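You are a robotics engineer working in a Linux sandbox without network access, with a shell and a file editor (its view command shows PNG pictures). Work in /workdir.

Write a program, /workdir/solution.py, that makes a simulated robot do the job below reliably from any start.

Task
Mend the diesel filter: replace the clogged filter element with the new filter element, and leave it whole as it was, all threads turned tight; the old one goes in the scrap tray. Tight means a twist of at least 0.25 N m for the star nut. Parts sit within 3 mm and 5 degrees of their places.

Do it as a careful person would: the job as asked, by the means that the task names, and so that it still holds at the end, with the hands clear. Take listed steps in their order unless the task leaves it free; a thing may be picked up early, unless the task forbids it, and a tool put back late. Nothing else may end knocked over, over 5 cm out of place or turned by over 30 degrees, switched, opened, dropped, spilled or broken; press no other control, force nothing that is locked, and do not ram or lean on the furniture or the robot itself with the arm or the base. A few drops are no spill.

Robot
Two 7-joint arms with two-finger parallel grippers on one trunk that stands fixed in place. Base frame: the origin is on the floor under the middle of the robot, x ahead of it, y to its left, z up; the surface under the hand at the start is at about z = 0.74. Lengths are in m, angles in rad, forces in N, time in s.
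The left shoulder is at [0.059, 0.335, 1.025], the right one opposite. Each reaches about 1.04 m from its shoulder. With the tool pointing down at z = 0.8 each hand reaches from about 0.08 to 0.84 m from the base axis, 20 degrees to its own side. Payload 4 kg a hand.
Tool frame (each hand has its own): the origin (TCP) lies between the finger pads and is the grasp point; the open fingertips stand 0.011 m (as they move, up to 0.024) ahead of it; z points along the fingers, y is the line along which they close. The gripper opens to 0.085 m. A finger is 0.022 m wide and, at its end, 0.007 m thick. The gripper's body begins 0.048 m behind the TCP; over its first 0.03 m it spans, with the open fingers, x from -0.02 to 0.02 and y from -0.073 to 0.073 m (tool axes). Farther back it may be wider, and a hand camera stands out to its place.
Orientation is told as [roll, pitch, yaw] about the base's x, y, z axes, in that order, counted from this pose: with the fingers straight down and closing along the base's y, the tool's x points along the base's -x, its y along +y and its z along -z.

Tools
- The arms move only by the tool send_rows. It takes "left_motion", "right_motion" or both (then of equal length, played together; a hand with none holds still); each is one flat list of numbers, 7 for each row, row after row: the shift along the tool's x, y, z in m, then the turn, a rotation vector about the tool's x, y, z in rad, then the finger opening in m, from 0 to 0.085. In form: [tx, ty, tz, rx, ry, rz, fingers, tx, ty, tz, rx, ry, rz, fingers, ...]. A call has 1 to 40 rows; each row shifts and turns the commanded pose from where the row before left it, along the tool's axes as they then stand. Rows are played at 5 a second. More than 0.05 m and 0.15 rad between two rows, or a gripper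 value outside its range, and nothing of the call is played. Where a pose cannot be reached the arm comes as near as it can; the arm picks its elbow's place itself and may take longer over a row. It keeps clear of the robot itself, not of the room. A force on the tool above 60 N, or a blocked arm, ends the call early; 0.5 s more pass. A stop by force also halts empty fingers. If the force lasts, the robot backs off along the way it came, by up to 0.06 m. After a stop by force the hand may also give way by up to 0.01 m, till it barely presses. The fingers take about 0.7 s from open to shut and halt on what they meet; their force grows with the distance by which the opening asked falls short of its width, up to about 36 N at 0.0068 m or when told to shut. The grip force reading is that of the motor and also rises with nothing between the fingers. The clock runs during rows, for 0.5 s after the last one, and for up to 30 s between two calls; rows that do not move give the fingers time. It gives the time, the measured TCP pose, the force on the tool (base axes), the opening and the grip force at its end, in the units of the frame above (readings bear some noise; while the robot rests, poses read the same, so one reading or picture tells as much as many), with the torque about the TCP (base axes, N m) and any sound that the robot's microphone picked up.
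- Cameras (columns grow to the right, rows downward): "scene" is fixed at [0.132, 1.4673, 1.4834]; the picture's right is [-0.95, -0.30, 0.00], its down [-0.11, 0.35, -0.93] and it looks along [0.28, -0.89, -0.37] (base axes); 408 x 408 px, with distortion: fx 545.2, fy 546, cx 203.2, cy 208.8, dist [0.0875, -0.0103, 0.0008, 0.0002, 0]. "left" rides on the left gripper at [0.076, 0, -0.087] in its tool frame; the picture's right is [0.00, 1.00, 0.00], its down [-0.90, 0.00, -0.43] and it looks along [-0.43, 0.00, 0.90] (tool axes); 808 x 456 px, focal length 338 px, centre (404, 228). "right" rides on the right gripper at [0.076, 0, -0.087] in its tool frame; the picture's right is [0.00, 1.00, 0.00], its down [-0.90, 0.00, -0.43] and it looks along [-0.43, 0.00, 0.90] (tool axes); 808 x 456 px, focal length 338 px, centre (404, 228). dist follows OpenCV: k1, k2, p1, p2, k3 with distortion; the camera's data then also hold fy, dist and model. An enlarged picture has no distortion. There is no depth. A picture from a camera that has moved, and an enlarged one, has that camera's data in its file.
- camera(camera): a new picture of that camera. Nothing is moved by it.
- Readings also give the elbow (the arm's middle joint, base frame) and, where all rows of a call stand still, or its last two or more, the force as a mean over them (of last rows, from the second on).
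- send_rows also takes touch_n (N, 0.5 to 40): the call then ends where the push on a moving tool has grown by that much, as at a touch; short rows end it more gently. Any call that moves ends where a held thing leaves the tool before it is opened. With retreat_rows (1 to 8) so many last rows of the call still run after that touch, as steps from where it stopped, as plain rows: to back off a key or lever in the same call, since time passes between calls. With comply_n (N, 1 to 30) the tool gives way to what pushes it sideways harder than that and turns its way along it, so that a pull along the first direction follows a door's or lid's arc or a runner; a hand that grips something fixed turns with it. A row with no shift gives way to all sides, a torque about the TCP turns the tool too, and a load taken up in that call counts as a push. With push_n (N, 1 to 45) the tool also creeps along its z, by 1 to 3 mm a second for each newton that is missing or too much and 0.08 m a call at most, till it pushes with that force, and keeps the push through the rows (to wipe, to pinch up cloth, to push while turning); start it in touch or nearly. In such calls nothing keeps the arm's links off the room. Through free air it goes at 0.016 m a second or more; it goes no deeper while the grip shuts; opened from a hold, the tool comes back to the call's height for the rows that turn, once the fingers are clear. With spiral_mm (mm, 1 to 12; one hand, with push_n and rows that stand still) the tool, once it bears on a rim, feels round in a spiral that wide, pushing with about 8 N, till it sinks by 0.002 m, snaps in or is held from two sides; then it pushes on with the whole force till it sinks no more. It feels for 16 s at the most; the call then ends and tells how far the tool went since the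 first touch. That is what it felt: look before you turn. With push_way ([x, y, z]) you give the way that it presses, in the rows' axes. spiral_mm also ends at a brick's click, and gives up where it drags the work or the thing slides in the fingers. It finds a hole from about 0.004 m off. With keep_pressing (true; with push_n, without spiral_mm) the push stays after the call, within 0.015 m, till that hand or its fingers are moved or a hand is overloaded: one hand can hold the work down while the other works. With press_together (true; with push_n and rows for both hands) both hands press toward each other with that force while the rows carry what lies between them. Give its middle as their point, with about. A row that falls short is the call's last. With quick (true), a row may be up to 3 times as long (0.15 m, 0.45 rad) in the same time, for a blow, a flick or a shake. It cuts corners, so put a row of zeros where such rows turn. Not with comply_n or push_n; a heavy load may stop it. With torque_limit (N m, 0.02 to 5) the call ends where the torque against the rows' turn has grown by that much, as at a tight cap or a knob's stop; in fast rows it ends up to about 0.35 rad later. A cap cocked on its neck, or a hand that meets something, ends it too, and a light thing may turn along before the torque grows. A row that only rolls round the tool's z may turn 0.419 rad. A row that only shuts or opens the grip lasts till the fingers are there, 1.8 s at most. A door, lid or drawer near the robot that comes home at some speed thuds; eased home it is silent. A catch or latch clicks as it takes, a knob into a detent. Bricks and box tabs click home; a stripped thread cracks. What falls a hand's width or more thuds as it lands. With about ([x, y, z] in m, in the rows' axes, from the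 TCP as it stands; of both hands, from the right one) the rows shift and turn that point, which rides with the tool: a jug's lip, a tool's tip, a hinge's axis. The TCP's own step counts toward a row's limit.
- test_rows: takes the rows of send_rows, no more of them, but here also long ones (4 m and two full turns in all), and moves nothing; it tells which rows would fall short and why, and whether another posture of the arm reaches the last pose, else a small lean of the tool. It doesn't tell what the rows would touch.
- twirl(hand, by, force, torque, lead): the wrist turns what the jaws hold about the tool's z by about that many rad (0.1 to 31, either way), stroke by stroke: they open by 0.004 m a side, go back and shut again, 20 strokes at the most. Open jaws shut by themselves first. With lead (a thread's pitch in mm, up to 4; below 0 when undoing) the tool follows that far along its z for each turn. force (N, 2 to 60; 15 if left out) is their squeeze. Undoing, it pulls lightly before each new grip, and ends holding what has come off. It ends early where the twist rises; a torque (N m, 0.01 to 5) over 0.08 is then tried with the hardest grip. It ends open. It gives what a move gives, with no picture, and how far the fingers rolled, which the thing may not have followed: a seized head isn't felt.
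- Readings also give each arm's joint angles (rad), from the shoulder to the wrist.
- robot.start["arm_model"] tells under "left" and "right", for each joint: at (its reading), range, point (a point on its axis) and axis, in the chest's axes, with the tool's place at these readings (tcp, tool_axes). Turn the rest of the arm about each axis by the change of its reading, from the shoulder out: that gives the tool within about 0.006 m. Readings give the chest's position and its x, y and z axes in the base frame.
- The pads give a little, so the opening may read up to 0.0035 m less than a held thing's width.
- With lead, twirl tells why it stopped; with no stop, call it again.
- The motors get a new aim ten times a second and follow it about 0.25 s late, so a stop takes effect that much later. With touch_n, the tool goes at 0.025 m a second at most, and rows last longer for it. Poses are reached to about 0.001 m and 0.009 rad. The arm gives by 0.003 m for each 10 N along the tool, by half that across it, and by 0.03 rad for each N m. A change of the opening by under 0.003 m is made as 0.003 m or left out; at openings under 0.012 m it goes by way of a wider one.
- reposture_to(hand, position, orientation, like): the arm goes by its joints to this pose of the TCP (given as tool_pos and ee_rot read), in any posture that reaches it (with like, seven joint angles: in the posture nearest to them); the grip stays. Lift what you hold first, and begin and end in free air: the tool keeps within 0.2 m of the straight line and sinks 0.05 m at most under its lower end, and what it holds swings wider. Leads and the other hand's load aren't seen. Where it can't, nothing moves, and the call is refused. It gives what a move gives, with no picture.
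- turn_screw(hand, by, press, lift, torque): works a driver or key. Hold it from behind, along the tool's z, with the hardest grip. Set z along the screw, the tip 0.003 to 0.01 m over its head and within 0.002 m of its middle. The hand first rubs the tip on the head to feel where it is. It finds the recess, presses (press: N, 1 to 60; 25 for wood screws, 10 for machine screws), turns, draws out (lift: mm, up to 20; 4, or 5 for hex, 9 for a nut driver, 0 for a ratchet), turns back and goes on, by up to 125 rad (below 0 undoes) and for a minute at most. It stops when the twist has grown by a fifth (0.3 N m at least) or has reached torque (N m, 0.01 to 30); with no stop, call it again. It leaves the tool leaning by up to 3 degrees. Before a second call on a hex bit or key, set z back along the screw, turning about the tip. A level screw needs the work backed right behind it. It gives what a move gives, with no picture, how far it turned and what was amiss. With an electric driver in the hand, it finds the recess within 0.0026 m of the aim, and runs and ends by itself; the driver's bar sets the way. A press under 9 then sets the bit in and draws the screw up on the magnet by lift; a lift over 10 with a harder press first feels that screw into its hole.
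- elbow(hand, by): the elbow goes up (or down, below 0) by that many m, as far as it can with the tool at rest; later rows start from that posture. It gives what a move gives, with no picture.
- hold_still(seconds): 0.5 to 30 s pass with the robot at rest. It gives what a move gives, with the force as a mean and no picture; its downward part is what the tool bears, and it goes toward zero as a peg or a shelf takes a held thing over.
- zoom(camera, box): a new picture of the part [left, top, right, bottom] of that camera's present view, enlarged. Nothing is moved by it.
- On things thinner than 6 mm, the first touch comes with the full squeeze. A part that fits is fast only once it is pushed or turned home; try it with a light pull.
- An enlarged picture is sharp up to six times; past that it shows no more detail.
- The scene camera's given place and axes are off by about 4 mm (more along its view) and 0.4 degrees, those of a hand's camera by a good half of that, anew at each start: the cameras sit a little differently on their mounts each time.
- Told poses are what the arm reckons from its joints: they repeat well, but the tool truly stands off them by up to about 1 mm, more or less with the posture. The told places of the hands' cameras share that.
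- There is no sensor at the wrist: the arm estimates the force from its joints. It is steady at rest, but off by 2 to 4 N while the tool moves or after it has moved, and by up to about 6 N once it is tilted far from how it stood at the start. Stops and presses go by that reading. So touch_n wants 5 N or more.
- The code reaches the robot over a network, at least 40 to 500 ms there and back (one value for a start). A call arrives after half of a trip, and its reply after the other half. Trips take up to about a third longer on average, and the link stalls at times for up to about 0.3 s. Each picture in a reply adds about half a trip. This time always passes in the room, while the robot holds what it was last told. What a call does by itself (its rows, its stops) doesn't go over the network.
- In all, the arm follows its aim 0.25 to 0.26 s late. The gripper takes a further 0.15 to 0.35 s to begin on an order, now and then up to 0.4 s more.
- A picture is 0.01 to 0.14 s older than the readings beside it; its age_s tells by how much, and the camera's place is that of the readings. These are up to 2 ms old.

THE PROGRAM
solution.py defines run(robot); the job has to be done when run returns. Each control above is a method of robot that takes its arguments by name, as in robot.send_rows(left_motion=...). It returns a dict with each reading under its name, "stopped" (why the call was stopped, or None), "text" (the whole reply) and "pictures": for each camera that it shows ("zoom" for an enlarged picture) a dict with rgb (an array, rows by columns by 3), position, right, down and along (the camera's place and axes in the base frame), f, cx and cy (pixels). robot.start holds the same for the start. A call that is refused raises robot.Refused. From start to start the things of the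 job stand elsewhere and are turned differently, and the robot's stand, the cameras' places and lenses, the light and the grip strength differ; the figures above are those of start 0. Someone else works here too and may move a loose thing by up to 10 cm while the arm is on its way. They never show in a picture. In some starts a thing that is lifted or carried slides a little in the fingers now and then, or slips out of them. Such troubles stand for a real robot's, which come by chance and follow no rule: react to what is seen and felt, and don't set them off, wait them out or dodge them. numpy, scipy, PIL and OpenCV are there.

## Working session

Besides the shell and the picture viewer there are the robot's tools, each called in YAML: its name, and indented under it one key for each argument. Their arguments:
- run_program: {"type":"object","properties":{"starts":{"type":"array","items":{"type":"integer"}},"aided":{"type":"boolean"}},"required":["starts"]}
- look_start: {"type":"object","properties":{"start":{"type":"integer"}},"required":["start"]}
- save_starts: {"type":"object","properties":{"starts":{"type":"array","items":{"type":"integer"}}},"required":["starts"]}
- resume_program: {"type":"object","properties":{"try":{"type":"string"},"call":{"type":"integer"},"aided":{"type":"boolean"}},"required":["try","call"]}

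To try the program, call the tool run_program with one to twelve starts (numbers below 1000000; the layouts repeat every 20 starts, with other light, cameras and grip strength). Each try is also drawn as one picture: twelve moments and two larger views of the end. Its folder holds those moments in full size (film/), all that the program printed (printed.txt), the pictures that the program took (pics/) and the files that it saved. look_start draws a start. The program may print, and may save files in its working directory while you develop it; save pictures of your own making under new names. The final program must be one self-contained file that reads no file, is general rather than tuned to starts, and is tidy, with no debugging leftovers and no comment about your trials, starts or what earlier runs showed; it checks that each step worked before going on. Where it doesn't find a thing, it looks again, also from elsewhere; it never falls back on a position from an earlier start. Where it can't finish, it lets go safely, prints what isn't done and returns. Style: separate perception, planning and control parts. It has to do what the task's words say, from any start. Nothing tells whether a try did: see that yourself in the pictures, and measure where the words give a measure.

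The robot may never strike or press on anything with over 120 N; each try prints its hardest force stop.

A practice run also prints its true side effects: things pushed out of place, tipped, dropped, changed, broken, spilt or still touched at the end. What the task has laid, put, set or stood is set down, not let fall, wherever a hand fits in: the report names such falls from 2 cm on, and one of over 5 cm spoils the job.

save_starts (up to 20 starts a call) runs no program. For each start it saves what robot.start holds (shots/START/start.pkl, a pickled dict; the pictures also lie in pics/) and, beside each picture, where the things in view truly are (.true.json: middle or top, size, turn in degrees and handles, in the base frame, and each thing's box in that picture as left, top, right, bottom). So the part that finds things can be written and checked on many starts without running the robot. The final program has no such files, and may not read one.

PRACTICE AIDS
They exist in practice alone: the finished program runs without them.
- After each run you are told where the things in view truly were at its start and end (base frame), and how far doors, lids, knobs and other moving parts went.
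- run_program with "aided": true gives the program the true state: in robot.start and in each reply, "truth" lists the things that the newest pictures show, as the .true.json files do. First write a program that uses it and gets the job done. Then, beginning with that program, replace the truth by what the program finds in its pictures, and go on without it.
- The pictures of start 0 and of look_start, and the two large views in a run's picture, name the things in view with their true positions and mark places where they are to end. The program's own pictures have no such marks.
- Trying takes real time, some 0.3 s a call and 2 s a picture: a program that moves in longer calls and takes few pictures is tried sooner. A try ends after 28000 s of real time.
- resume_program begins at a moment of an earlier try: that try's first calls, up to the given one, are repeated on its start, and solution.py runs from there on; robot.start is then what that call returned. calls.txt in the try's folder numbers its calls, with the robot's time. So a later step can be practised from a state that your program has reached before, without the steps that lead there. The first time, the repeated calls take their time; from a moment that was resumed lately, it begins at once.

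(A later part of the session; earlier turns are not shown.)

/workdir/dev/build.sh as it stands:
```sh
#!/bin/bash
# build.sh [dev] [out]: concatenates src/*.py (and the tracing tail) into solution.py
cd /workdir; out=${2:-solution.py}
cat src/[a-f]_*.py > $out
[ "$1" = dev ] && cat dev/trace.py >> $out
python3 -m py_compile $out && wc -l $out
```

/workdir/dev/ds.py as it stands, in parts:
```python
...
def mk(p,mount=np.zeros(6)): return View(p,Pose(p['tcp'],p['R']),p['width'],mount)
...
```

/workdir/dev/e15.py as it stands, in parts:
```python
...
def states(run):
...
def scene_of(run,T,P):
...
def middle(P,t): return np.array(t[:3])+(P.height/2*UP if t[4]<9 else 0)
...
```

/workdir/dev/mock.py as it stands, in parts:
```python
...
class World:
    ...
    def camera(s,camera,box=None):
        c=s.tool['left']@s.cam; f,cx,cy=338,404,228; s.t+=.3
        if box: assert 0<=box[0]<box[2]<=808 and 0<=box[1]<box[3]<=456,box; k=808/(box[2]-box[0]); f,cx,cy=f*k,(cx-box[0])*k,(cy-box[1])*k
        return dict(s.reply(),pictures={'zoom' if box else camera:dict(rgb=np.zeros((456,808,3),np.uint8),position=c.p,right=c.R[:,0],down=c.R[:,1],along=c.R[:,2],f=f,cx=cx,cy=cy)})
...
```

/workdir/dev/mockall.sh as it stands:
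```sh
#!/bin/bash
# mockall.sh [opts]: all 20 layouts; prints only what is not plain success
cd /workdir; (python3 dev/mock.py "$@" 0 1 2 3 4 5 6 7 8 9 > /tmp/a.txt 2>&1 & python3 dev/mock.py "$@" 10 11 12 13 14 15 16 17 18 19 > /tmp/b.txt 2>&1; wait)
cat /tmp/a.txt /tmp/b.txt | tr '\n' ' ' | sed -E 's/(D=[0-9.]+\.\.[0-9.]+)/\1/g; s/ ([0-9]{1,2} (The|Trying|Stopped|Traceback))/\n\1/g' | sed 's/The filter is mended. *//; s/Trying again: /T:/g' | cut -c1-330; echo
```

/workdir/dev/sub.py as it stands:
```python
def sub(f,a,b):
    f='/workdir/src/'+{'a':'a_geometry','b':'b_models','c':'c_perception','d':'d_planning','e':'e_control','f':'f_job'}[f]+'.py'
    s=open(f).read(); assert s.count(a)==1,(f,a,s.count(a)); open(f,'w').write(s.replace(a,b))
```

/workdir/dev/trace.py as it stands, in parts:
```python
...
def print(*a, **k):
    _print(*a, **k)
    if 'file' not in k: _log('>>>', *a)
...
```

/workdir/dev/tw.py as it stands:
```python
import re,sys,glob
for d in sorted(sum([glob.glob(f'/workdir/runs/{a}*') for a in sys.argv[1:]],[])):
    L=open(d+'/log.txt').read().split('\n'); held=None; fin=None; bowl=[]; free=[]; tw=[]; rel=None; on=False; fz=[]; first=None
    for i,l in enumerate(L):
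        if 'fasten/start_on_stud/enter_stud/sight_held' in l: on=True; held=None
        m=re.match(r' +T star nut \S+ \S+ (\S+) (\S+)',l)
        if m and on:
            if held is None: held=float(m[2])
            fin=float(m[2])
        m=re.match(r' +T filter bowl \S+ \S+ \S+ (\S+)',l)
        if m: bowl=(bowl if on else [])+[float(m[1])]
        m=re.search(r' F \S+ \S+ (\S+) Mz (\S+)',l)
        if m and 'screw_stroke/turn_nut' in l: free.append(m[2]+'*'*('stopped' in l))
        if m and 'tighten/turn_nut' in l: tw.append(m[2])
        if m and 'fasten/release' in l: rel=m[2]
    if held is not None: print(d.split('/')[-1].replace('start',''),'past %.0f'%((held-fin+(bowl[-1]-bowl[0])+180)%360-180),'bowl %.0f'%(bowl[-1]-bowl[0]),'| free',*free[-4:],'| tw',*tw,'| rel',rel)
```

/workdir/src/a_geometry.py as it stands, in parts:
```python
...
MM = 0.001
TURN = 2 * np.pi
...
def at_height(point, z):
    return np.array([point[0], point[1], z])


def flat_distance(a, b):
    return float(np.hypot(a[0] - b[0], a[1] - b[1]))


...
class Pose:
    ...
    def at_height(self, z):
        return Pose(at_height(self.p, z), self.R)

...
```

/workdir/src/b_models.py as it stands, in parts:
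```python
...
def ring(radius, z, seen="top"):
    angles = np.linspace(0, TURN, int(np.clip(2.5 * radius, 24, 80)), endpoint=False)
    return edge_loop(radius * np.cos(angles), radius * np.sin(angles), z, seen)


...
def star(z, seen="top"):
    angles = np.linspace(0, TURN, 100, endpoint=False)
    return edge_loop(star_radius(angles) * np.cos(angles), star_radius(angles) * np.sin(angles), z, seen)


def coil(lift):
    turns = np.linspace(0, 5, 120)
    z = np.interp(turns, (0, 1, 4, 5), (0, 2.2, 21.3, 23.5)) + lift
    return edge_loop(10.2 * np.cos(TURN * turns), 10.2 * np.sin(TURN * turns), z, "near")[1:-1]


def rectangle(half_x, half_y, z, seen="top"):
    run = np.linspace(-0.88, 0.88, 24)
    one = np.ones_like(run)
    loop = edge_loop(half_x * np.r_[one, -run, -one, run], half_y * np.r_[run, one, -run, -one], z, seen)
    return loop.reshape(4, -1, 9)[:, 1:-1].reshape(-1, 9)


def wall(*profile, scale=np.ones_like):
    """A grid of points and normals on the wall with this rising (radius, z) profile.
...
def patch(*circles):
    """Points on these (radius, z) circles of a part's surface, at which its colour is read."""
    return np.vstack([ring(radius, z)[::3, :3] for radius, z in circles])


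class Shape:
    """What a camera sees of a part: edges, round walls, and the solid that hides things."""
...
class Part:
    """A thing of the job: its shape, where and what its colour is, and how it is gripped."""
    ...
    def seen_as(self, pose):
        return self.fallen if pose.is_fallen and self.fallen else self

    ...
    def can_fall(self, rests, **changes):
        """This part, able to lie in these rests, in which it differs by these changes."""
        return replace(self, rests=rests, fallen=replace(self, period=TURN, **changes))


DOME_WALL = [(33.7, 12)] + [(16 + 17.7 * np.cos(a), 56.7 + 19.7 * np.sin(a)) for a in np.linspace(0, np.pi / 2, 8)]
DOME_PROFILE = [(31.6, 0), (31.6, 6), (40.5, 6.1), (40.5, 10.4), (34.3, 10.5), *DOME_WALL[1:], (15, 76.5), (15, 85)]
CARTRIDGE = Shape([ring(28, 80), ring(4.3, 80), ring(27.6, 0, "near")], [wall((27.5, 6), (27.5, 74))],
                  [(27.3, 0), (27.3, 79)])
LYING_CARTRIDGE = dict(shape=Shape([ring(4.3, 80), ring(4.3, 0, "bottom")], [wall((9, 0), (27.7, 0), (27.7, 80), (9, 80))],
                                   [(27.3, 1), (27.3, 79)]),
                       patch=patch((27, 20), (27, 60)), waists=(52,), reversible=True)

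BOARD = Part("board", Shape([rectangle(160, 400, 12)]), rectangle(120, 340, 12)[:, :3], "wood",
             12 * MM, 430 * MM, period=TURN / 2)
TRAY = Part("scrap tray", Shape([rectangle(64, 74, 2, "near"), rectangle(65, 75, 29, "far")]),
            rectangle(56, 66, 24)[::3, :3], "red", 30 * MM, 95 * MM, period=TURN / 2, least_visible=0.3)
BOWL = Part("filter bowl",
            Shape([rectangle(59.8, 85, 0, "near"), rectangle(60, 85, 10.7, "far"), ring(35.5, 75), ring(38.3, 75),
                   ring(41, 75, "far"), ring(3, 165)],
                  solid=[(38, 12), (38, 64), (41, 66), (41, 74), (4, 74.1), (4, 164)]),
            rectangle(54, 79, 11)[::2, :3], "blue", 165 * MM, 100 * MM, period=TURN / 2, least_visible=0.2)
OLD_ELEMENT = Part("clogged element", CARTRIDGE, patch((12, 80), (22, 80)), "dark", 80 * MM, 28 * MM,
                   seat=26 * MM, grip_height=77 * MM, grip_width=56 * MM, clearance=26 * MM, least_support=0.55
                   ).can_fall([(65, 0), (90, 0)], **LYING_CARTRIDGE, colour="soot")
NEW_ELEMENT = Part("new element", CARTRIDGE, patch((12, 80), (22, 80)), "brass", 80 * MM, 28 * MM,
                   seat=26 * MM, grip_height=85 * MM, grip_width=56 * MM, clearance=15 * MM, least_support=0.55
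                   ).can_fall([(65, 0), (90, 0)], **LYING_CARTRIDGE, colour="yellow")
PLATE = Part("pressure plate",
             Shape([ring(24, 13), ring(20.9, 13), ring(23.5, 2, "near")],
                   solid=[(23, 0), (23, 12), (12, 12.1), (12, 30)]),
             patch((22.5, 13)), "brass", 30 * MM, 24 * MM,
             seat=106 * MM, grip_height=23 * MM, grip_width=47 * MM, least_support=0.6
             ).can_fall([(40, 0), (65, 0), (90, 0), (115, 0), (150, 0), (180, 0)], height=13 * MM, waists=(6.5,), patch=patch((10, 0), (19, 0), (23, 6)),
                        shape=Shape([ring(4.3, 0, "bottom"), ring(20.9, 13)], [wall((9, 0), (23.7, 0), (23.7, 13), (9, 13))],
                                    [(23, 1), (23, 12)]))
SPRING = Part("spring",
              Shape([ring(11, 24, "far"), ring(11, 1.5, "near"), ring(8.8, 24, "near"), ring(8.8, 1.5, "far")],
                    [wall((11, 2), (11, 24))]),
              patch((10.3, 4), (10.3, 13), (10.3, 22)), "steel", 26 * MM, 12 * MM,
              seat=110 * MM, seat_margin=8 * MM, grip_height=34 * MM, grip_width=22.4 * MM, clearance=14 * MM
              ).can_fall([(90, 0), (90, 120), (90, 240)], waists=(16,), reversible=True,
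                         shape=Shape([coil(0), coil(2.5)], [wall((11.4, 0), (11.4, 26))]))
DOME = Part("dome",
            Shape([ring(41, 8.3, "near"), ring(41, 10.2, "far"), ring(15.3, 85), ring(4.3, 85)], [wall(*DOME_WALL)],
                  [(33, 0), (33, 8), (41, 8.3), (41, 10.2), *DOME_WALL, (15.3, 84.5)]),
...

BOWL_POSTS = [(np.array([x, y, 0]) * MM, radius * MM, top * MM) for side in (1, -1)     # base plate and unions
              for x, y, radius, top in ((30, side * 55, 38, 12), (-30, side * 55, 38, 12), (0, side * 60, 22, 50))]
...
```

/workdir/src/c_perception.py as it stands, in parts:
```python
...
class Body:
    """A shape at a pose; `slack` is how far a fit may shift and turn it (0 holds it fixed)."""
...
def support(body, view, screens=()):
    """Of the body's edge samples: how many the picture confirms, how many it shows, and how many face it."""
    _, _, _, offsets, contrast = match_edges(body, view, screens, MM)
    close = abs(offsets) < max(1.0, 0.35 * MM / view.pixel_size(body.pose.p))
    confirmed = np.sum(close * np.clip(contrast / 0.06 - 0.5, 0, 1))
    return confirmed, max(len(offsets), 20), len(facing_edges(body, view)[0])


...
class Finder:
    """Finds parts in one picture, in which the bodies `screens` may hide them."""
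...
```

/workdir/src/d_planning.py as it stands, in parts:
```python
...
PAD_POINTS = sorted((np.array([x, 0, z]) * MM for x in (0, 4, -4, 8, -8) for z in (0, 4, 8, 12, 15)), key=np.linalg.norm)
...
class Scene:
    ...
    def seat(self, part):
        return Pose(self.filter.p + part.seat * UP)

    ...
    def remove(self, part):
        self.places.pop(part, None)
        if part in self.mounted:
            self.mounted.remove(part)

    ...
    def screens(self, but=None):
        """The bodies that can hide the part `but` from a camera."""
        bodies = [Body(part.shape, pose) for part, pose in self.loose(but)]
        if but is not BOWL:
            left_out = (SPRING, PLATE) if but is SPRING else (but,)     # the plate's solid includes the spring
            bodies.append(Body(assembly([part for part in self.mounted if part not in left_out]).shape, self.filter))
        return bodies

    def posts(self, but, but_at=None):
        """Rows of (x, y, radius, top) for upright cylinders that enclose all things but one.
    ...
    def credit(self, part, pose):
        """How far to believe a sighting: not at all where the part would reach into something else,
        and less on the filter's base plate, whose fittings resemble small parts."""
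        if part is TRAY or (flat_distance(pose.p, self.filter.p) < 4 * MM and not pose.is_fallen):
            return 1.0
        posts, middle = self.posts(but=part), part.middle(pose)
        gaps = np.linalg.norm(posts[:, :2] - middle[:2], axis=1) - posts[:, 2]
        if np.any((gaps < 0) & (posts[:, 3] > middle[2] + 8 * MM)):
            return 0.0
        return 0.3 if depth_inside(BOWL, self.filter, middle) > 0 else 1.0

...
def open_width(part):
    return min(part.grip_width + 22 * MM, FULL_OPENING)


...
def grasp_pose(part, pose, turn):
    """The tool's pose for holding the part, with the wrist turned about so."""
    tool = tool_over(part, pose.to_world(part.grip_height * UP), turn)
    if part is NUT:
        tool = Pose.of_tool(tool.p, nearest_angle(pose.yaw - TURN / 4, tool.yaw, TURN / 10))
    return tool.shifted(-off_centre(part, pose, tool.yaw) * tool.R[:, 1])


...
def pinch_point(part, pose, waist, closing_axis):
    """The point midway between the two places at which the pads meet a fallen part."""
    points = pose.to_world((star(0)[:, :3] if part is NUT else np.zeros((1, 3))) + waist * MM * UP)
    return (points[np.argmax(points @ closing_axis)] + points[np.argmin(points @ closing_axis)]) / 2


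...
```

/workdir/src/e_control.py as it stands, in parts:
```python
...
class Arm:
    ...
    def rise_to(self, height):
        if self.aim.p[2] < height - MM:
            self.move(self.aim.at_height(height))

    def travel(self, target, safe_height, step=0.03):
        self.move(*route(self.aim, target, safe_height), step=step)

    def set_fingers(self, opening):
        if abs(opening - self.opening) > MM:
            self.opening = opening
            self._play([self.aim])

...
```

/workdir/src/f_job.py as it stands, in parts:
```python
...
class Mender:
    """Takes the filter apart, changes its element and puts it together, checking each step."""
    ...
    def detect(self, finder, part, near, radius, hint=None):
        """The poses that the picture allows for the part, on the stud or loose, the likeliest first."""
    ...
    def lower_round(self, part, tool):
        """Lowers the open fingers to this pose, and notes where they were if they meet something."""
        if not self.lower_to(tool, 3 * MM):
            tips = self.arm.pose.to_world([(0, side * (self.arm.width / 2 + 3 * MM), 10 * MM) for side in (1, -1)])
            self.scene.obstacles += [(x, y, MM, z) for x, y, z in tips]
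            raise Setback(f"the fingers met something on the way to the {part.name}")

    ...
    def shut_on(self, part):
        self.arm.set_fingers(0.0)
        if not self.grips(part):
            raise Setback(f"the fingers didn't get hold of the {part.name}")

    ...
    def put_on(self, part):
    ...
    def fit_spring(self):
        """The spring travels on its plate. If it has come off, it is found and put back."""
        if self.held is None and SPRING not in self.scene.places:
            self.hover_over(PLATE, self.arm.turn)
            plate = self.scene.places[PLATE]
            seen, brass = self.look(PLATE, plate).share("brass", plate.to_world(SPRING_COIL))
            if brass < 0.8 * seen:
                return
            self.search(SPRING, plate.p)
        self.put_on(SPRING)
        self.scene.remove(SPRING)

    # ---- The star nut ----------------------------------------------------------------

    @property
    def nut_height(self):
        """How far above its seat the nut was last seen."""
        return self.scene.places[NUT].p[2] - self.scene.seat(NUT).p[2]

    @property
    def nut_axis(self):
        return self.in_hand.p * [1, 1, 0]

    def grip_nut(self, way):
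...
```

View /workdir/start0/pics/000_scene.png

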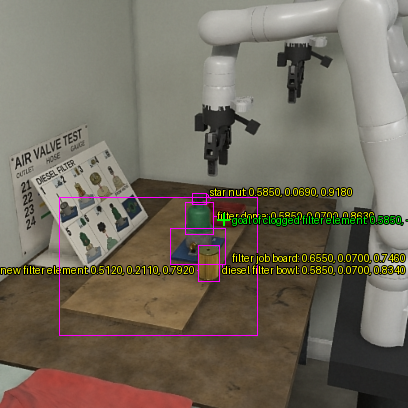

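```bash
cd /workdir/dev; grep -n "locate clogged" ../runs/032_start59/log.txt | grep -v NONE | sed -n 1,60p | cut -c1-150 | tail -32; cat > e17.py <<'EOF'
from e15 import *
run='032_start59'; S=states(run)
for n in range(36,58):
    if S[n][3] is not OLD_ELEMENT and S[n][3] is not None: continue
    p=get(run,n); sc,pal=scene_of(run,S[n][2],OLD_ELEMENT); F=Finder(mk(p,p['mount']),pal,sc.screens(but=OLD_ELEMENT))
    M=Mender.__new__(Mender); M.scene=sc
    c=F.view.camera.p+F.view.camera.R[:,2]*(.76-F.view.camera.p[2])/F.view.camera.R[2,2]
    q=M.detect(F,OLD_ELEMENT,c,.25 if S[n][0]=='camera' else .05); o=f'{n} {S[n][0]}'
    for r in q[:3]:
        a,b,d=support(Body(OLD_ELEMENT.seen_as(r).shape,r),F.view,F.screens); o+=f' | {np.round(OLD_ELEMENT.middle(r),3)} l{np.degrees(r.lean):.0f} s{a/b:.2f} v{b/d:.2f}'
    print(o)
EOF
python3 e17.py
```

```text
170:      locate clogged element 0.1s 0.5351 0.0191 0.7769 yaw -0.0 lean 0.0 moved -0.1 -0.5 -1.1 m 43 err 0.1 -0.9 -1.1
174:      locate clogged element 0.1s 0.5359 0.0191 0.7774 yaw -0.0 lean 0.0 moved 0.7 -0.1 0.5 m 47 err 0.9 -0.9 -0.6
191:      locate clogged element 0.2s 0.5356 0.0037 0.7612 yaw -0.0 lean 0.0 moved 5.2 130.1 9.2 m 24 err -239.4 123.7 24.2
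193:      locate clogged element 0.1s 0.5353 0.0144 0.7791 yaw -0.0 lean 0.0 moved 0.1 -5.2 1.1 m 15 err -239.7 134.4 42.1
196:      locate clogged element 0.1s 0.5267 0.0026 0.7688 yaw -0.0 lean 1.0 moved -3.8 129.1 16.8 m 20 err -247.6 122.6 31.8
203:      locate clogged element 0.2s 0.5411 0.0266 0.7580 yaw -0.0 lean 0.0 moved 41.1 -73.4 -5.0 m 31 err -233.9 146.6 21.0
219:      locate clogged element 4.1s 0.4730 0.3429 0.7803 yaw 90.5 lean 101.2 moved 63.0 -57.1 0.6 m 19 err -302.3 502.2 -4.5
226:      locate clogged element 3.5s 0.4954 0.1842 0.7786 yaw -87.9 lean 86.6 moved -164.6 -15.8 -1.1 m 31 err -278.1 264.3 4.0
230:      locate clogged element 3.5s 0.7616 0.2626 0.7701 yaw 0.7 lean 81.4 moved 101.6 62.6 -9.6 m 30 err 26.1 383.1 -0.9
232:      locate clogged element 0.7s 0.7898 0.2349 0.7708 yaw 89.6 lean 95.0 moved 28.7 -28.3 3.1 m 16 err 15.1 394.7 -9.7
241:      locate clogged element 3.8s 0.7628 0.2587 0.7694 yaw 0.6 lean 83.9 moved 12.9 23.8 1.7 m 27 err 27.6 379.1 -3.3
248:      locate clogged element 3.3s 0.9478 0.0490 0.7659 yaw 41.4 lean 88.7 moved 197.9 -185.9 -1.8 m 30 err 202.7 195.5 -10.2
250:      locate clogged element 0.5s 0.9490 0.0470 0.7649 yaw 41.0 lean 88.1 moved 11.3 -28.5 -2.8 m 31 err 204.1 193.3 -10.8
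251:      locate clogged element 0.0s 0.9485 0.0473 0.7654 yaw 41.0 lean 88.4 moved 0.7 -1.7 -0.5 m 29 err 203.6 193.6 -10.4
259:      locate clogged element 1.4s 0.7759 -0.1586 0.7784 yaw 91.7 lean 86.9 moved -133.1 -205.5 10.7 m 88 err -0.0 1.4 3.5
261:      locate clogged element 0.6s 0.7788 -0.0863 0.7627 yaw -90.3 lean 87.3 moved 43.8 32.4 -5.0 m 52 err 3.6 -6.2 -12.4
262:      locate clogged element 0.0s 0.7754 -0.1591 0.7785 yaw 91.1 lean 87.8 moved -0.4 -0.6 0.1 m 70 err -0.3 0.8 3.0
267:      locate clogged element 0.9s 0.7824 -0.1629 0.7650 yaw 89.7 lean 91.9 moved 47.0 -3.7 -2.7 m 64 err 7.6 -2.9 -13.3
269:      locate clogged element 0.6s 0.7810 -0.1611 0.7673 yaw 90.4 lean 90.4 moved 38.4 -38.2 -0.4 m 56 err 5.8 -1.1 -10.0
270:      locate clogged element 0.1s 0.7821 -0.1625 0.7656 yaw 89.6 lean 91.8 moved -0.3 0.4 0.6 m 49 err 7.4 -2.5 -12.6
275:      locate clogged element 0.3s 0.7830 -0.1658 0.7664 yaw 90.1 lean 90.8 moved 2.0 -4.7 -1.8 m 63 err 8.0 -5.8 -11.1
292:      locate clogged element 0.2s 0.7863 -0.1638 0.7674 yaw 91.5 lean 88.9 moved 3.3 2.0 -1.4 m 62 err -1.7 1.2 0.2
296:      locate clogged element 0.3s 0.7878 -0.1664 0.7678 yaw 91.5 lean 89.6 moved 1.5 -2.5 0.1 m 56 err -0.2 -1.4 0.0
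301:      locate clogged element 0.3s 0.7883 -0.1666 0.7672 yaw 91.2 lean 89.5 moved 0.5 -0.2 -0.5 m 68 err 0.4 -1.6 -0.4
317:      locate clogged element 0.2s 0.7855 -0.1637 0.7685 yaw 91.2 lean 89.3 moved -2.8 2.9 0.8 m 81 err -3.3 1.3 1.0
321:      locate clogged element 0.3s 0.7885 -0.1663 0.7675 yaw 91.2 lean 89.8 moved 3.0 -2.6 -1.0 m 59 err -0.3 -1.3 -0.4
326:      locate clogged element 0.3s 0.7885 -0.1665 0.7672 yaw 91.2 lean 89.8 moved -0.1 -0.3 -0.5 m 55 err -0.4 -1.5 -0.7
36 camera | [0.169 0.427 0.79 ] l51 s0.58 v1.00
37 camera
38 camera
39 zoom
40 camera
41 camera
42 zoom
43 camera | [0.582 0.081 0.81 ] l58 s0.56 v1.00
44 zoom
46 zoom | [ 0.5   -0.115  0.79 ] l71 s0.68 v0.52
47 camera
48 camera
49 zoom
50 camera
51 camera | [ 0.778 -0.123  0.774] l87 s0.96 v0.86
52 zoom
53 zoom | [1.081 0.237 0.782] l64 s0.78 v0.47
54 camera
55 camera | [ 0.778 -0.124  0.769] l86 s0.83 v1.00
56 zoom
57 zoom
```

```bash
cd /workdir/dev; cat > /tmp/ed.py <<'EOF'
from sub import sub
sub('b','''                       patch=patch((27, 20), (27, 60)), waists=(52,), reversible=True)''',
'''                       patch=patch((27, 20), (27, 60)), least_support=0.68, waists=(52,), reversible=True)''')
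sub('d','''        """How far to believe a sighting: not at all where the part would reach into something else,
        and less on the filter's base plate, whose fittings resemble small parts."""''',
'''        """How far to believe a sighting: not at all where the part would reach into something else or among
        the printed cards behind the board, and less on the base plate, whose fittings resemble small parts."""''')
sub('d','''        if np.any((gaps < 0) & (posts[:, 3] > middle[2] + 8 * MM)):
''','''        if np.any((gaps < 0) & (posts[:, 3] > middle[2] + 8 * MM)) or middle[0] > self.board.p[0] + 0.19:
''')
sub('f','''        self.put_on(SPRING)
        self.scene.remove(SPRING)
''','''        self.put_on(SPRING)
        self.centre_spring()
        self.scene.remove(SPRING)

    def centre_spring(self):
        """Pinches the spring from two sides in turn, so that it drops round the plate's spigot."""
        for turn in (0.0, TURN / 4):
            tool = grasp_pose(SPRING, self.scene.seat(SPRING), turn)
            self.arm.travel(tool.at_height(0.95), 0.95)
            self.lower_round(SPRING, tool)
            self.shut_on(SPRING)
            self.arm.set_fingers(open_width(SPRING))
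        self.arm.rise_to(self.safe_height)
''')
EOF
PYTHONPATH=. python3 /tmp/ed.py; cd ..; dev/build.sh dev; time dev/mockall.sh
```

```text
1966 solution.py
0 ok=True twist=0.61 sim=552 calls=[255, 67] cpu=7 D=0.463..0.715
1 ok=True twist=0.55 sim=553 calls=[254, 67] cpu=6 D=0.438..0.714
2 ok=True twist=0.55 sim=540 calls=[249, 68] cpu=6 D=0.429..0.713
3 ok=True twist=0.50 sim=539 calls=[246, 66] cpu=6 D=0.418..0.714
4 ok=True twist=0.61 sim=538 calls=[248, 66] cpu=8 D=0.476..0.726
5 ok=True twist=0.61 sim=543 calls=[248, 66] cpu=7 D=0.420..0.713
6 ok=True twist=0.50 sim=538 calls=[246, 66] cpu=6 D=0.446..0.713
7 ok=True twist=0.66 sim=546 calls=[256, 67] cpu=7 D=0.441..0.715
8 ok=True twist=0.72 sim=544 calls=[252, 68] cpu=6 D=0.421..0.684
9 ok=True twist=0.61 sim=540 calls=[252, 69] cpu=6 D=0.463..0.715
10 ok=True twist=0.50 sim=539 calls=[246, 68] cpu=6 D=0.463..0.715
11 ok=True twist=0.50 sim=539 calls=[246, 66] cpu=7 D=0.471..0.715
12 ok=True twist=0.61 sim=547 calls=[255, 67] cpu=7 D=0.470..0.726
13 ok=True twist=0.72 sim=544 calls=[252, 66] cpu=7 D=0.505..0.715
14 ok=True twist=0.55 sim=540 calls=[247, 66] cpu=8 D=0.513..0.715
15 ok=True twist=0.61 sim=540 calls=[248, 66] cpu=6 D=0.430..0.713
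16 ok=True twist=0.55 sim=540 calls=[249, 68] cpu=7 D=0.486..0.715
17 ok=True twist=0.50 sim=537 calls=[244, 66] cpu=6 D=0.421..0.684
18 ok=True twist=0.66 sim=552 calls=[256, 69] cpu=7 D=0.408..0.715
19 ok=True twist=0.61 sim=551 calls=[257, 67] cpu=6 D=0.445..0.713 

real	1m8.569s
user	1m57.548s
sys	0m13.546s
```

```bash
cd /workdir; awk 'length>120{print FILENAME":"FNR": "length": "$0}' src/*.py; python3 -m pyflakes --version 2>&1 | head -1
```

```text
src/b_models.py:167: 123: LYING_CARTRIDGE = dict(shape=Shape([ring(4.3, 80), ring(4.3, 0, "bottom")], [wall((9, 0), (27.7, 0), (27.7, 80), (9, 80))],
src/b_models.py:191: 153:              ).can_fall([(40, 0), (65, 0), (90, 0), (115, 0), (150, 0), (180, 0)], height=13 * MM, waists=(6.5,), patch=patch((10, 0), (19, 0), (23, 6)),
src/b_models.py:192: 125:                         shape=Shape([ring(4.3, 0, "bottom"), ring(20.9, 13)], [wall((9, 0), (23.7, 0), (23.7, 13), (9, 13))],
src/b_models.py:206: 142:             ).can_fall([(72, 0), (97, 0), (122, 0), (150, 0), (180, 0)], waists=(48, 30), grip_width=67 * MM, patch=patch((33, 20), (33, 55)),
src/b_models.py:212: 131:            ).can_fall([(180, 0), (160, 0), (46, 0), (53, 36), (90, 36), (125, 0)], waists=(18.5,), patch=patch((14, 12), (14, 25)),
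src/b_models.py:215: 129:                                   [wall((10.1, 0), (10.1, 12)), wall((0.9, 12), (1, 12), (1, 25), (0.9, 25), scale=star_radius)],
src/c_perception.py:256: 122:             if merits[pose] > 0 and all(flat_distance(part.middle(pose), part.middle(other)) > 20 * MM for other in kept):
src/c_perception.py:294: 121:             scores[max(turn - 2, 0):turn + 3, np.linalg.norm(shifts - shifts[cell], axis=1) < max(3 * step, 10 * MM)] = 0
src/d_planning.py:13: 121: PAD_POINTS = sorted((np.array([x, 0, z]) * MM for x in (0, 4, -4, 8, -8) for z in (0, 4, 8, 12, 15)), key=np.linalg.norm)
src/d_planning.py:270: 121:         for on_pad, pinch in product(PAD_POINTS, [pinch_point(part, pose, waist, axes[:, 1]) for waist in model.waists]):
python3.13: No module named pyflakes
```

```bash
cd /workdir/dev; cat > /tmp/ed.py <<'EOF'
from sub import sub
s=open('../src/b_models.py').read()
a=s.index('DOME_WALL = '); b=s.index('BOWL_POSTS = ')
new='''DOME_WALL = [(33.7, 12)] + [(16 + 17.7 * np.cos(a), 56.7 + 19.7 * np.sin(a)) for a in np.linspace(0, np.pi / 2, 8)]
DOME_PROFILE = [(31.6, 0), (31.6, 6), (40.5, 6.1), (40.5, 10.4), (34.3, 10.5), *DOME_WALL[1:], (15, 76.5), (15, 85)]


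def element(name, end_colour, side_colour, **handling):
    return Part(
        name,
        Shape([ring(28, 80), ring(4.3, 80), ring(27.6, 0, "near")], [wall((27.5, 6), (27.5, 74))],
              solid=[(27.3, 0), (27.3, 79)]),
        patch((12, 80), (22, 80)), end_colour, height=80 * MM, radius=28 * MM, least_support=0.55,
        seat=26 * MM, grip_width=56 * MM, **handling,
    ).can_fall(
        rests=[(65, 0), (90, 0)],
        shape=Shape([ring(4.3, 80), ring(4.3, 0, "bottom")], [wall((9, 0), (27.7, 0), (27.7, 80), (9, 80))],
                    solid=[(27.3, 1), (27.3, 79)]),
        patch=patch((27, 20), (27, 60)), colour=side_colour, least_support=0.68, waists=(52,), reversible=True)


OLD_ELEMENT = element("clogged element", "dark", "soot", grip_height=77 * MM, clearance=26 * MM)
NEW_ELEMENT = element("new element", "brass", "yellow", grip_height=85 * MM, clearance=15 * MM)

BOARD = Part(
    "board",
    Shape([rectangle(160, 400, 12)]),
    rectangle(120, 340, 12)[:, :3], "wood", height=12 * MM, radius=430 * MM, period=TURN / 2)

TRAY = Part(
    "scrap tray",
    Shape([rectangle(64, 74, 2, "near"), rectangle(65, 75, 29, "far")]),
    rectangle(56, 66, 24)[::3, :3], "red", height=30 * MM, radius=95 * MM, period=TURN / 2, least_visible=0.3)

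BOWL = Part(
    "filter bowl",
    Shape([rectangle(59.8, 85, 0, "near"), rectangle(60, 85, 10.7, "far"),
           ring(35.5, 75), ring(38.3, 75), ring(41, 75, "far"), ring(3, 165)],
          solid=[(38, 12), (38, 64), (41, 66), (41, 74), (4, 74.1), (4, 164)]),
    rectangle(54, 79, 11)[::2, :3], "blue", height=165 * MM, radius=100 * MM, period=TURN / 2, least_visible=0.2)

PLATE = Part(
    "pressure plate",
    Shape([ring(24, 13), ring(20.9, 13), ring(23.5, 2, "near")], solid=[(23, 0), (23, 12), (12, 12.1), (12, 30)]),
    patch((22.5, 13)), "brass", height=30 * MM, radius=24 * MM, least_support=0.6,
    seat=106 * MM, grip_height=23 * MM, grip_width=47 * MM,
).can_fall(
    rests=[(40, 0), (65, 0), (90, 0), (115, 0), (150, 0), (180, 0)],
    shape=Shape([ring(4.3, 0, "bottom"), ring(20.9, 13)], [wall((9, 0), (23.7, 0), (23.7, 13), (9, 13))],
                solid=[(23, 1), (23, 12)]),
    patch=patch((10, 0), (19, 0), (23, 6)), height=13 * MM, waists=(6.5,))

SPRING = Part(
    "spring",
    Shape([ring(11, 24, "far"), ring(11, 1.5, "near"), ring(8.8, 24, "near"), ring(8.8, 1.5, "far")],
          [wall((11, 2), (11, 24))]),
    patch((10.3, 4), (10.3, 13), (10.3, 22)), "steel", height=26 * MM, radius=12 * MM,
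    seat=110 * MM, seat_margin=8 * MM, grip_height=34 * MM, grip_width=22.4 * MM, clearance=14 * MM,
).can_fall(
    rests=[(90, 0), (90, 120), (90, 240)],
    shape=Shape([coil(0), coil(2.5)], [wall((11.4, 0), (11.4, 26))]),
    waists=(16,), reversible=True)

DOME = Part(
    "dome",
    Shape([ring(41, 8.3, "near"), ring(41, 10.2, "far"), ring(15.3, 85), ring(4.3, 85)], [wall(*DOME_WALL)],
          solid=[(33, 0), (33, 8), (41, 8.3), (41, 10.2), *DOME_WALL, (15.3, 84.5)]),
    patch((25, 73)), "green", height=85 * MM, radius=41 * MM, least_visible=0.3,
    seat=69 * MM, grip_height=98 * MM, grip_width=31.5 * MM, mouth=72 * MM,
).can_fall(
    rests=[(72, 0), (97, 0), (122, 0), (150, 0), (180, 0)],
    shape=Shape([ring(4.3, 85)], [wall((30, 0), *DOME_PROFILE, (9, 85))], solid=DOME_PROFILE),
    patch=patch((33, 20), (33, 55)), waists=(48, 30), grip_width=67 * MM)

NUT = Part(
    "star nut",
    Shape([star(25, "far"), star(12, "near")], solid=[(8, 0), (8, 12), (16, 12.1), (16, 24)]),
    patch((4, 25), (8, 25)), "dark", height=25 * MM, radius=22 * MM, period=TURN / 5,
    least_support=0.65, least_visible=0.6,
    seat=154 * MM, grip_height=30 * MM, grip_width=39.6 * MM, clearance=17 * MM,
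).can_fall(
    rests=[(180, 0), (160, 0), (46, 0), (53, 36), (90, 36), (125, 0)],
    shape=Shape([ring(4, 0, "bottom"), ring(10.1, 0, "bottom")],
                [wall((10.1, 0), (10.1, 12)), wall((0.9, 12), (1, 12), (1, 25), (0.9, 25), scale=star_radius)],
                solid=[(10, 1), (10, 12), (17, 12.1), (17, 24)]),
    patch=patch((14, 12), (14, 25)), least_support=0.57, waists=(18.5,))

'''
open('../src/b_models.py','w').write(s[:a]+new+s[b:])
sub('c','''            if merits[pose] > 0 and all(flat_distance(part.middle(pose), part.middle(other)) > 20 * MM for other in kept):
''','''            apart = all(flat_distance(part.middle(pose), part.middle(other)) > 20 * MM for other in kept)
            if merits[pose] > 0 and apart:
''')
sub('c','''            scores[max(turn - 2, 0):turn + 3, np.linalg.norm(shifts - shifts[cell], axis=1) < max(3 * step, 10 * MM)] = 0
''','''            around = np.linalg.norm(shifts - shifts[cell], axis=1) < max(3 * step, 10 * MM)
            scores[max(turn - 2, 0):turn + 3, around] = 0
''')
sub('d','''PAD_POINTS = sorted((np.array([x, 0, z]) * MM for x in (0, 4, -4, 8, -8) for z in (0, 4, 8, 12, 15)), key=np.linalg.norm)
''','''PAD_POINTS = sorted(MM * np.array([*product((0, 4, -4, 8, -8), (0,), (0, 4, 8, 12, 15))]), key=np.linalg.norm)
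''')
sub('d','''        for on_pad, pinch in product(PAD_POINTS, [pinch_point(part, pose, waist, axes[:, 1]) for waist in model.waists]):
''','''        pinches = [pinch_point(part, pose, waist, axes[:, 1]) for waist in model.waists]
        for on_pad, pinch in product(PAD_POINTS, pinches):
''')
EOF
PYTHONPATH=. python3 /tmp/ed.py; cd ..; awk 'length>120{print FILENAME":"FNR": "length}' src/*.py
cat > /tmp/cmp.py <<'EOF'
import numpy as np, dataclasses
def load(d):
    g={'__name__':'__main__'}; exec(open(d+'/a_geometry.py').read()+open(d+'/b_models.py').read(),g); return g
A,B=load('/workdir/dev/old7'),load('/workdir/src')
def same(a,b,n):
    for f in dataclasses.fields(a):
        x,y=getattr(a,f.name),getattr(b,f.name)
        if f.name=='shape': ok=np.allclose(x.loops,y.loops) and np.allclose(x.radii,y.radii) and len(x.walls)==len(y.walls) and all(np.allclose(p[0],q[0]) for p,q in zip(x.walls,y.walls))
        elif f.name=='fallen':
            ok=True
            if x: same(x,y,n+'.fallen')
        else: ok=np.array_equal(x,y)
        if not ok: print(n,f.name,x,y)
for n in 'BOARD TRAY BOWL OLD_ELEMENT NEW_ELEMENT PLATE SPRING DOME NUT'.split(): same(A[n],B[n],n)
EOF
python3 /tmp/cmp.py; dev/build.sh dev; python3 dev/mock.py 0 7
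```

```text
OLD_ELEMENT.fallen least_support 0.55 0.68
NEW_ELEMENT.fallen least_support 0.55 0.68
1998 solution.py
0 The filter is mended.
   ok=True twist=0.61 sim=552 calls=[255, 67] cpu=6 D=0.463..0.715
7 The filter is mended.
   ok=True twist=0.66 sim=546 calls=[256, 67] cpu=6 D=0.441..0.715
```

run_program:
  starts: [5000,5001,5002,5003,5004,5005,5006,5007,5008,5009,5010,5011]

```text
start 5000: the program ran to its end; ended at 596 s after 251 calls; force stops 0; side effects: none; picture: runs/033_start5000/film.png
truly, at the start (base frame, m): new filter element middle [0.512, 0.211, 0.792], turned 2.0 degrees; filter dome middle [0.585, 0.07, 0.863], turned -90.0 degrees; star nut middle [0.585, 0.07, 0.918], turned -90.0 degrees; filter scrap top [0.585, -0.195, 0.756], turned -90.0 degrees
truly, at the end (base frame, m): filter dome middle [0.586, 0.071, 0.863], turned -87.0 degrees; star nut middle [0.586, 0.072, 0.918], turned 43.0 degrees; clogged filter element middle [0.592, -0.192, 0.796], turned -108.0 degrees; filter scrap top [0.585, -0.195, 0.756], turned -90.0 degrees; scrap tray middle [0.585, -0.195, 0.767], turned -90.0 degrees; diesel filter bowl middle [0.586, 0.071, 0.834], turned -90.0 degrees; filter job board middle [0.655, 0.07, 0.746], turned -90.0 degrees
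The filter is mended.

start 5001: the program ran to its end; ended at 607 s after 295 calls; force stops 0; side effects: none; picture: runs/033_start5001/film.png
truly, at the start (base frame, m): new filter element middle [0.476, 0.278, 0.792], turned -151.0 degrees; filter dome middle [0.535, 0.02, 0.863], turned -90.0 degrees; star nut middle [0.535, 0.019, 0.918], turned -90.0 degrees; filter scrap top [0.535, -0.245, 0.756], turned -90.0 degrees; scrap tray middle [0.535, -0.245, 0.767], turned -90.0 degrees; diesel filter bowl middle [0.535, 0.02, 0.834], turned -90.0 degrees; filter job board middle [0.605, 0.02, 0.746], turned -90.0 degrees
truly, at the end (base frame, m): filter dome middle [0.536, 0.019, 0.863], turned -124.0 degrees; star nut middle [0.537, 0.019, 0.918], turned 4.0 degrees; clogged filter element middle [0.541, -0.245, 0.796], turned -107.0 degrees; filter scrap top [0.536, -0.245, 0.756], turned -90.0 degrees; scrap tray middle [0.536, -0.245, 0.767], turned -90.0 degrees; diesel filter bowl middle [0.536, 0.019, 0.834], turned -90.0 degrees; filter job board middle [0.605, 0.02, 0.746], turned -90.0 degrees
Trying again: a part slipped out of the fingers.
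The filter is mended.

start 5002: the program ran to its end; ended at 614 s after 292 calls; force stops 0; side effects: none; picture: runs/033_start5002/film.png
truly, at the start (base frame, m): new filter element middle [0.466, 0.283, 0.792], turned -145.0 degrees; filter dome middle [0.535, 0.02, 0.863], turned -90.0 degrees; star nut middle [0.535, 0.019, 0.918], turned -90.0 degrees; filter scrap top [0.535, -0.245, 0.756], turned -90.0 degrees; scrap tray middle [0.535, -0.245, 0.767], turned -90.0 degrees; diesel filter bowl middle [0.535, 0.02, 0.834], turned -90.0 degrees; filter job board middle [0.605, 0.02, 0.746], turned -90.0 degrees
truly, at the end (base frame, m): filter dome middle [0.536, 0.019, 0.863], turned 86.0 degrees; star nut middle [0.536, 0.019, 0.918], turned 3.0 degrees; clogged filter element middle [0.539, -0.237, 0.796], turned -106.0 degrees; filter scrap top [0.535, -0.246, 0.756], turned -90.0 degrees; scrap tray middle [0.535, -0.246, 0.767], turned -90.0 degrees; diesel filter bowl middle [0.535, 0.019, 0.834], turned -90.0 degrees; filter job board middle [0.605, 0.02, 0.746], turned -90.0 degrees
Trying again: a part slipped out of the fingers.
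The filter is mended.

start 5003: the program ran to its end; ended at 606 s after 294 calls; force stops 0; side effects: none; picture: runs/033_start5003/film.png
truly, at the start (base frame, m): new filter element middle [0.45, 0.252, 0.792], turned -79.0 degrees; filter dome middle [0.535, 0.02, 0.863], turned -90.0 degrees; star nut middle [0.535, 0.02, 0.918], turned -90.0 degrees; filter scrap top [0.535, -0.245, 0.756], turned -90.0 degrees; diesel filter bowl middle [0.535, 0.02, 0.834], turned -90.0 degrees; filter job board middle [0.605, 0.02, 0.746], turned -90.0 degrees
truly, at the end (base frame, m): filter dome middle [0.534, 0.02, 0.863], turned -107.0 degrees; star nut middle [0.534, 0.02, 0.918], turned 36.0 degrees; clogged filter element middle [0.527, -0.235, 0.796], turned -107.0 degrees; filter scrap top [0.535, -0.245, 0.756], turned -90.0 degrees; scrap tray middle [0.535, -0.245, 0.767], turned -90.0 degrees; diesel filter bowl middle [0.534, 0.02, 0.834], turned -90.0 degrees; filter job board middle [0.605, 0.02, 0.746], turned -90.0 degrees
Trying again: a part slipped out of the fingers.
The filter is mended.

start 5004: the program ran to its end; ended at 566 s after 244 calls; force stops 0; side effects: none; picture: runs/033_start5004/film.png
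truly, at the start (base frame, m): new filter element middle [0.58, 0.223, 0.792], turned 7.0 degrees; filter dome middle [0.635, 0.02, 0.863], turned -90.0 degrees; star nut middle [0.635, 0.02, 0.918], turned -90.0 degrees; filter scrap top [0.635, -0.245, 0.756], turned -90.0 degrees; scrap tray middle [0.635, -0.245, 0.767], turned -90.0 degrees; diesel filter bowl middle [0.635, 0.02, 0.834], turned -90.0 degrees
truly, at the end (base frame, m): filter dome middle [0.635, 0.02, 0.863], turned -90.0 degrees; star nut middle [0.636, 0.021, 0.918], turned 42.0 degrees; clogged filter element middle [0.627, -0.237, 0.796], turned -106.0 degrees; filter scrap top [0.635, -0.245, 0.756], turned -90.0 degrees; diesel filter bowl middle [0.635, 0.02, 0.834], turned -90.0 degrees; scrap tray middle [0.635, -0.245, 0.767], turned -90.0 degrees; filter job board middle [0.705, 0.02, 0.746], turned -90.0 degrees
The filter is mended.

start 5005: the program ran to its end; ended at 442 s after 210 calls; force stops 0; side effects: none; picture: runs/033_start5005/film.png
truly, at the start (base frame, m): new filter element middle [0.449, 0.24, 0.792], turned -158.0 degrees; filter dome middle [0.535, 0.02, 0.863], turned -90.0 degrees; star nut middle [0.535, 0.02, 0.918], turned -90.0 degrees; filter scrap top [0.535, -0.245, 0.756], turned -90.0 degrees; scrap tray middle [0.535, -0.245, 0.767], turned -90.0 degrees; diesel filter bowl middle [0.535, 0.02, 0.834], turned -90.0 degrees
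truly, at the end (base frame, m): new filter element middle [0.535, 0.02, 0.818], turned -179.0 degrees; pressure plate middle [0.535, 0.021, 0.864], turned -89.0 degrees; filter spring middle [0.535, 0.021, 0.875], turned -90.0 degrees; filter dome middle [0.64, -0.53, 0.777], turned -26.0 degrees; star nut middle [0.563, 0.204, 0.764], turned 73.0 degrees; clogged filter element middle [0.527, -0.236, 0.796], turned -106.0 degrees; filter scrap top [0.535, -0.245, 0.756], turned -90.0 degrees; scrap tray middle [0.535, -0.245, 0.767], turned -90.0 degrees; diesel filter bowl middle [0.535, 0.02, 0.834], turned -90.0 degrees; filter job board middle [0.605, 0.02, 0.746], turned -90.0 degrees
Trying again: a part slipped out of the fingers.
Stopped: the dome was not found. Not done: fit the dome; screw the star nut tight; check that the clogged element is still in the tray.

start 5006: the program ran to its end; ended at 567 s after 271 calls; force stops 0; side effects: none; picture: runs/033_start5006/film.png
truly, at the start (base frame, m): new filter element middle [0.494, 0.304, 0.792], turned -121.0 degrees; filter dome middle [0.535, 0.02, 0.863], turned -90.0 degrees; star nut middle [0.535, 0.019, 0.918], turned -90.0 degrees; filter scrap top [0.535, -0.245, 0.756], turned -90.0 degrees; diesel filter bowl middle [0.535, 0.02, 0.834], turned -90.0 degrees; filter job board middle [0.605, 0.02, 0.746], turned -90.0 degrees
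truly, at the end (base frame, m): filter dome middle [0.535, 0.02, 0.863], turned -89.0 degrees; star nut middle [0.536, 0.02, 0.918], turned -1.0 degrees; clogged filter element middle [0.527, -0.235, 0.796], turned -106.0 degrees; filter scrap top [0.535, -0.245, 0.756], turned -90.0 degrees; scrap tray middle [0.535, -0.245, 0.767], turned -90.0 degrees; diesel filter bowl middle [0.536, 0.02, 0.834], turned -90.0 degrees; filter job board middle [0.605, 0.02, 0.746], turned -90.0 degrees
Trying again: the dome isn't between the fingers.
The filter is mended.

start 5007: the program ran to its end; ended at 536 s after 252 calls; force stops 0; side effects: none; picture: runs/033_start5007/film.png
truly, at the start (base frame, m): new filter element middle [0.609, 0.276, 0.792], turned -80.0 degrees; filter dome middle [0.635, 0.12, 0.863], turned -90.0 degrees; star nut middle [0.635, 0.119, 0.918], turned -90.0 degrees; filter scrap top [0.635, -0.145, 0.756], turned -90.0 degrees; scrap tray middle [0.635, -0.145, 0.767], turned -90.0 degrees; diesel filter bowl middle [0.635, 0.12, 0.834], turned -90.0 degrees
truly, at the end (base frame, m): filter dome middle [0.634, 0.121, 0.863], turned -92.0 degrees; star nut middle [0.634, 0.121, 0.918], turned 50.0 degrees; clogged filter element middle [0.636, -0.143, 0.796], turned -110.0 degrees; filter scrap top [0.635, -0.145, 0.756], turned -90.0 degrees; scrap tray middle [0.635, -0.145, 0.767], turned -90.0 degrees; diesel filter bowl middle [0.633, 0.121, 0.834], turned -91.0 degrees; filter job board middle [0.705, 0.12, 0.746], turned -90.0 degrees
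The filter is mended.

start 5008: the program ran to its end; ended at 533 s after 245 calls; force stops 0; side effects: none; picture: runs/033_start5008/film.png
truly, at the start (base frame, m): new filter element middle [0.515, 0.293, 0.792], turned -23.0 degrees; filter dome middle [0.535, 0.07, 0.863], turned -90.0 degrees; star nut middle [0.535, 0.07, 0.918], turned -90.0 degrees; filter scrap top [0.535, -0.195, 0.756], turned -90.0 degrees; scrap tray middle [0.535, -0.195, 0.767], turned -90.0 degrees; diesel filter bowl middle [0.535, 0.07, 0.834], turned -90.0 degrees
truly, at the end (base frame, m): filter dome middle [0.535, 0.073, 0.863], turned -90.0 degrees; star nut middle [0.536, 0.073, 0.918], turned 3.0 degrees; clogged filter element middle [0.539, -0.187, 0.796], turned -108.0 degrees; filter scrap top [0.535, -0.195, 0.756], turned -90.0 degrees; scrap tray middle [0.535, -0.195, 0.767], turned -90.0 degrees; diesel filter bowl middle [0.535, 0.073, 0.834], turned -91.0 degrees; filter job board middle [0.605, 0.071, 0.746], turned -90.0 degrees
The filter is mended.

start 5009: the program ran to its end; ended at 548 s after 260 calls; force stops 0; side effects: none; picture: runs/033_start5009/film.png
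truly, at the start (base frame, m): new filter element middle [0.544, 0.329, 0.792], turned -35.0 degrees; filter dome middle [0.585, 0.07, 0.863], turned -90.0 degrees; star nut middle [0.585, 0.07, 0.918], turned -90.0 degrees; filter scrap top [0.585, -0.195, 0.756], turned -90.0 degrees; scrap tray middle [0.585, -0.195, 0.767], turned -90.0 degrees; diesel filter bowl middle [0.585, 0.07, 0.834], turned -90.0 degrees
truly, at the end (base frame, m): filter dome middle [0.585, 0.071, 0.863], turned -89.0 degrees; star nut middle [0.586, 0.07, 0.918], turned 5.0 degrees; clogged filter element middle [0.592, -0.192, 0.796], turned -108.0 degrees; filter scrap top [0.585, -0.195, 0.756], turned -90.0 degrees; scrap tray middle [0.585, -0.195, 0.767], turned -90.0 degrees; diesel filter bowl middle [0.585, 0.07, 0.834], turned -90.0 degrees; filter job board middle [0.655, 0.07, 0.746], turned -90.0 degrees
The filter is mended.

start 5010: the program ran to its end; ended at 561 s after 247 calls; force stops 0; side effects: none; picture: runs/033_start5010/film.png
truly, at the start (base frame, m): new filter element middle [0.497, 0.217, 0.792], turned -88.0 degrees; filter dome middle [0.585, 0.07, 0.863], turned -90.0 degrees; star nut middle [0.585, 0.069, 0.918], turned -90.0 degrees; filter scrap top [0.585, -0.195, 0.756], turned -90.0 degrees; diesel filter bowl middle [0.585, 0.07, 0.834], turned -90.0 degrees
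truly, at the end (base frame, m): filter dome middle [0.583, 0.07, 0.863], turned -90.0 degrees; star nut middle [0.584, 0.07, 0.918], turned 44.0 degrees; clogged filter element middle [0.592, -0.193, 0.796], turned -108.0 degrees; filter scrap top [0.585, -0.195, 0.756], turned -90.0 degrees; scrap tray middle [0.585, -0.195, 0.767], turned -90.0 degrees; diesel filter bowl middle [0.583, 0.07, 0.834], turned -91.0 degrees; filter job board middle [0.655, 0.07, 0.746], turned -90.0 degrees
The filter is mended.

start 5011: the program ran to its end; ended at 552 s after 255 calls; force stops 0; side effects: none; picture: runs/033_start5011/film.png
truly, at the start (base frame, m): new filter element middle [0.569, 0.234, 0.792], turned 87.0 degrees; filter dome middle [0.635, 0.07, 0.863], turned -90.0 degrees; star nut middle [0.635, 0.07, 0.918], turned -90.0 degrees; filter scrap top [0.635, -0.195, 0.756], turned -90.0 degrees; diesel filter bowl middle [0.635, 0.07, 0.834], turned -90.0 degrees; scrap tray middle [0.635, -0.195, 0.767], turned -90.0 degrees
truly, at the end (base frame, m): filter dome middle [0.636, 0.07, 0.863], turned -96.0 degrees; star nut middle [0.636, 0.07, 0.918], turned 40.0 degrees; clogged filter element middle [0.638, -0.187, 0.796], turned -107.0 degrees; filter scrap top [0.636, -0.195, 0.756], turned -90.0 degrees; diesel filter bowl middle [0.636, 0.07, 0.834], turned -90.0 degrees; scrap tray middle [0.636, -0.195, 0.767], turned -90.0 degrees; filter job board middle [0.706, 0.07, 0.746], turned -90.0 degrees
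The filter is mended.
```

```bash
cd /workdir; python3 dev/tw.py 033 | cut -c1-200; for r in 5001 5002 5003 5005 5006; do echo == $r; grep -E "left the tool|>>>" runs/033_start$r/log.txt | cut -c1-260; done
```

```text
== 5001
173 t334/480 put_on/start_on_stud/enter_stud/carry/travel/move 10  p 0.3762 0.0195 1.0244 r -0.002 0.003 2.353 F 0.4 1.0 -0.6 Mz 0.05 w 0.0127 j7 0.141 j13 1.0 0.4 heard: thud stopped in row 5 (left hand): the held thing left the tool
>>> Trying again: a part slipped out of the fingers.
>>> The filter is mended.
== 5002
173 t340/491 put_on/start_on_stud/enter_stud/carry/travel/move 10  p 0.3750 0.0203 0.9957 r 0.000 0.002 2.360 F 0.1 1.0 0.1 Mz -0.04 w 0.0171 j7 0.152 j13 1.1 0.4 stopped in row 4 (left hand): the held thing left the tool
>>> Trying again: a part slipped out of the fingers.
>>> The filter is mended.
== 5003
173 t340/492 put_on/start_on_stud/enter_stud/carry/travel/move 11  p 0.4266 0.0191 1.0262 r 0.000 0.000 2.421 F -1.6 0.9 0.6 Mz -0.11 w 0.0061 j7 0.133 j13 0.9 0.3 heard: thud stopped in row 8 (left hand): the held thing left the tool
>>> Trying again: a part slipped out of the fingers.
>>> The filter is mended.
== 5005
175 t350/495 put_on/start_on_stud/enter_stud/carry/travel/move 10  p 0.3767 0.0204 0.9757 r -0.002 -0.002 2.358 F 2.4 0.0 0.2 Mz -0.04 w 0.0 j7 0.138 j13 1.0 0.3 stopped in row 3 (left hand): the held thing left the tool
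>>> Trying again: a part slipped out of the fingers.
>>> Stopped: the dome was not found. Not done: fit the dome; screw the star nut tight; check that the clogged element is still in the tray.
== 5006
>>> Trying again: the dome isn't between the fingers.
>>> The filter is mended.
```

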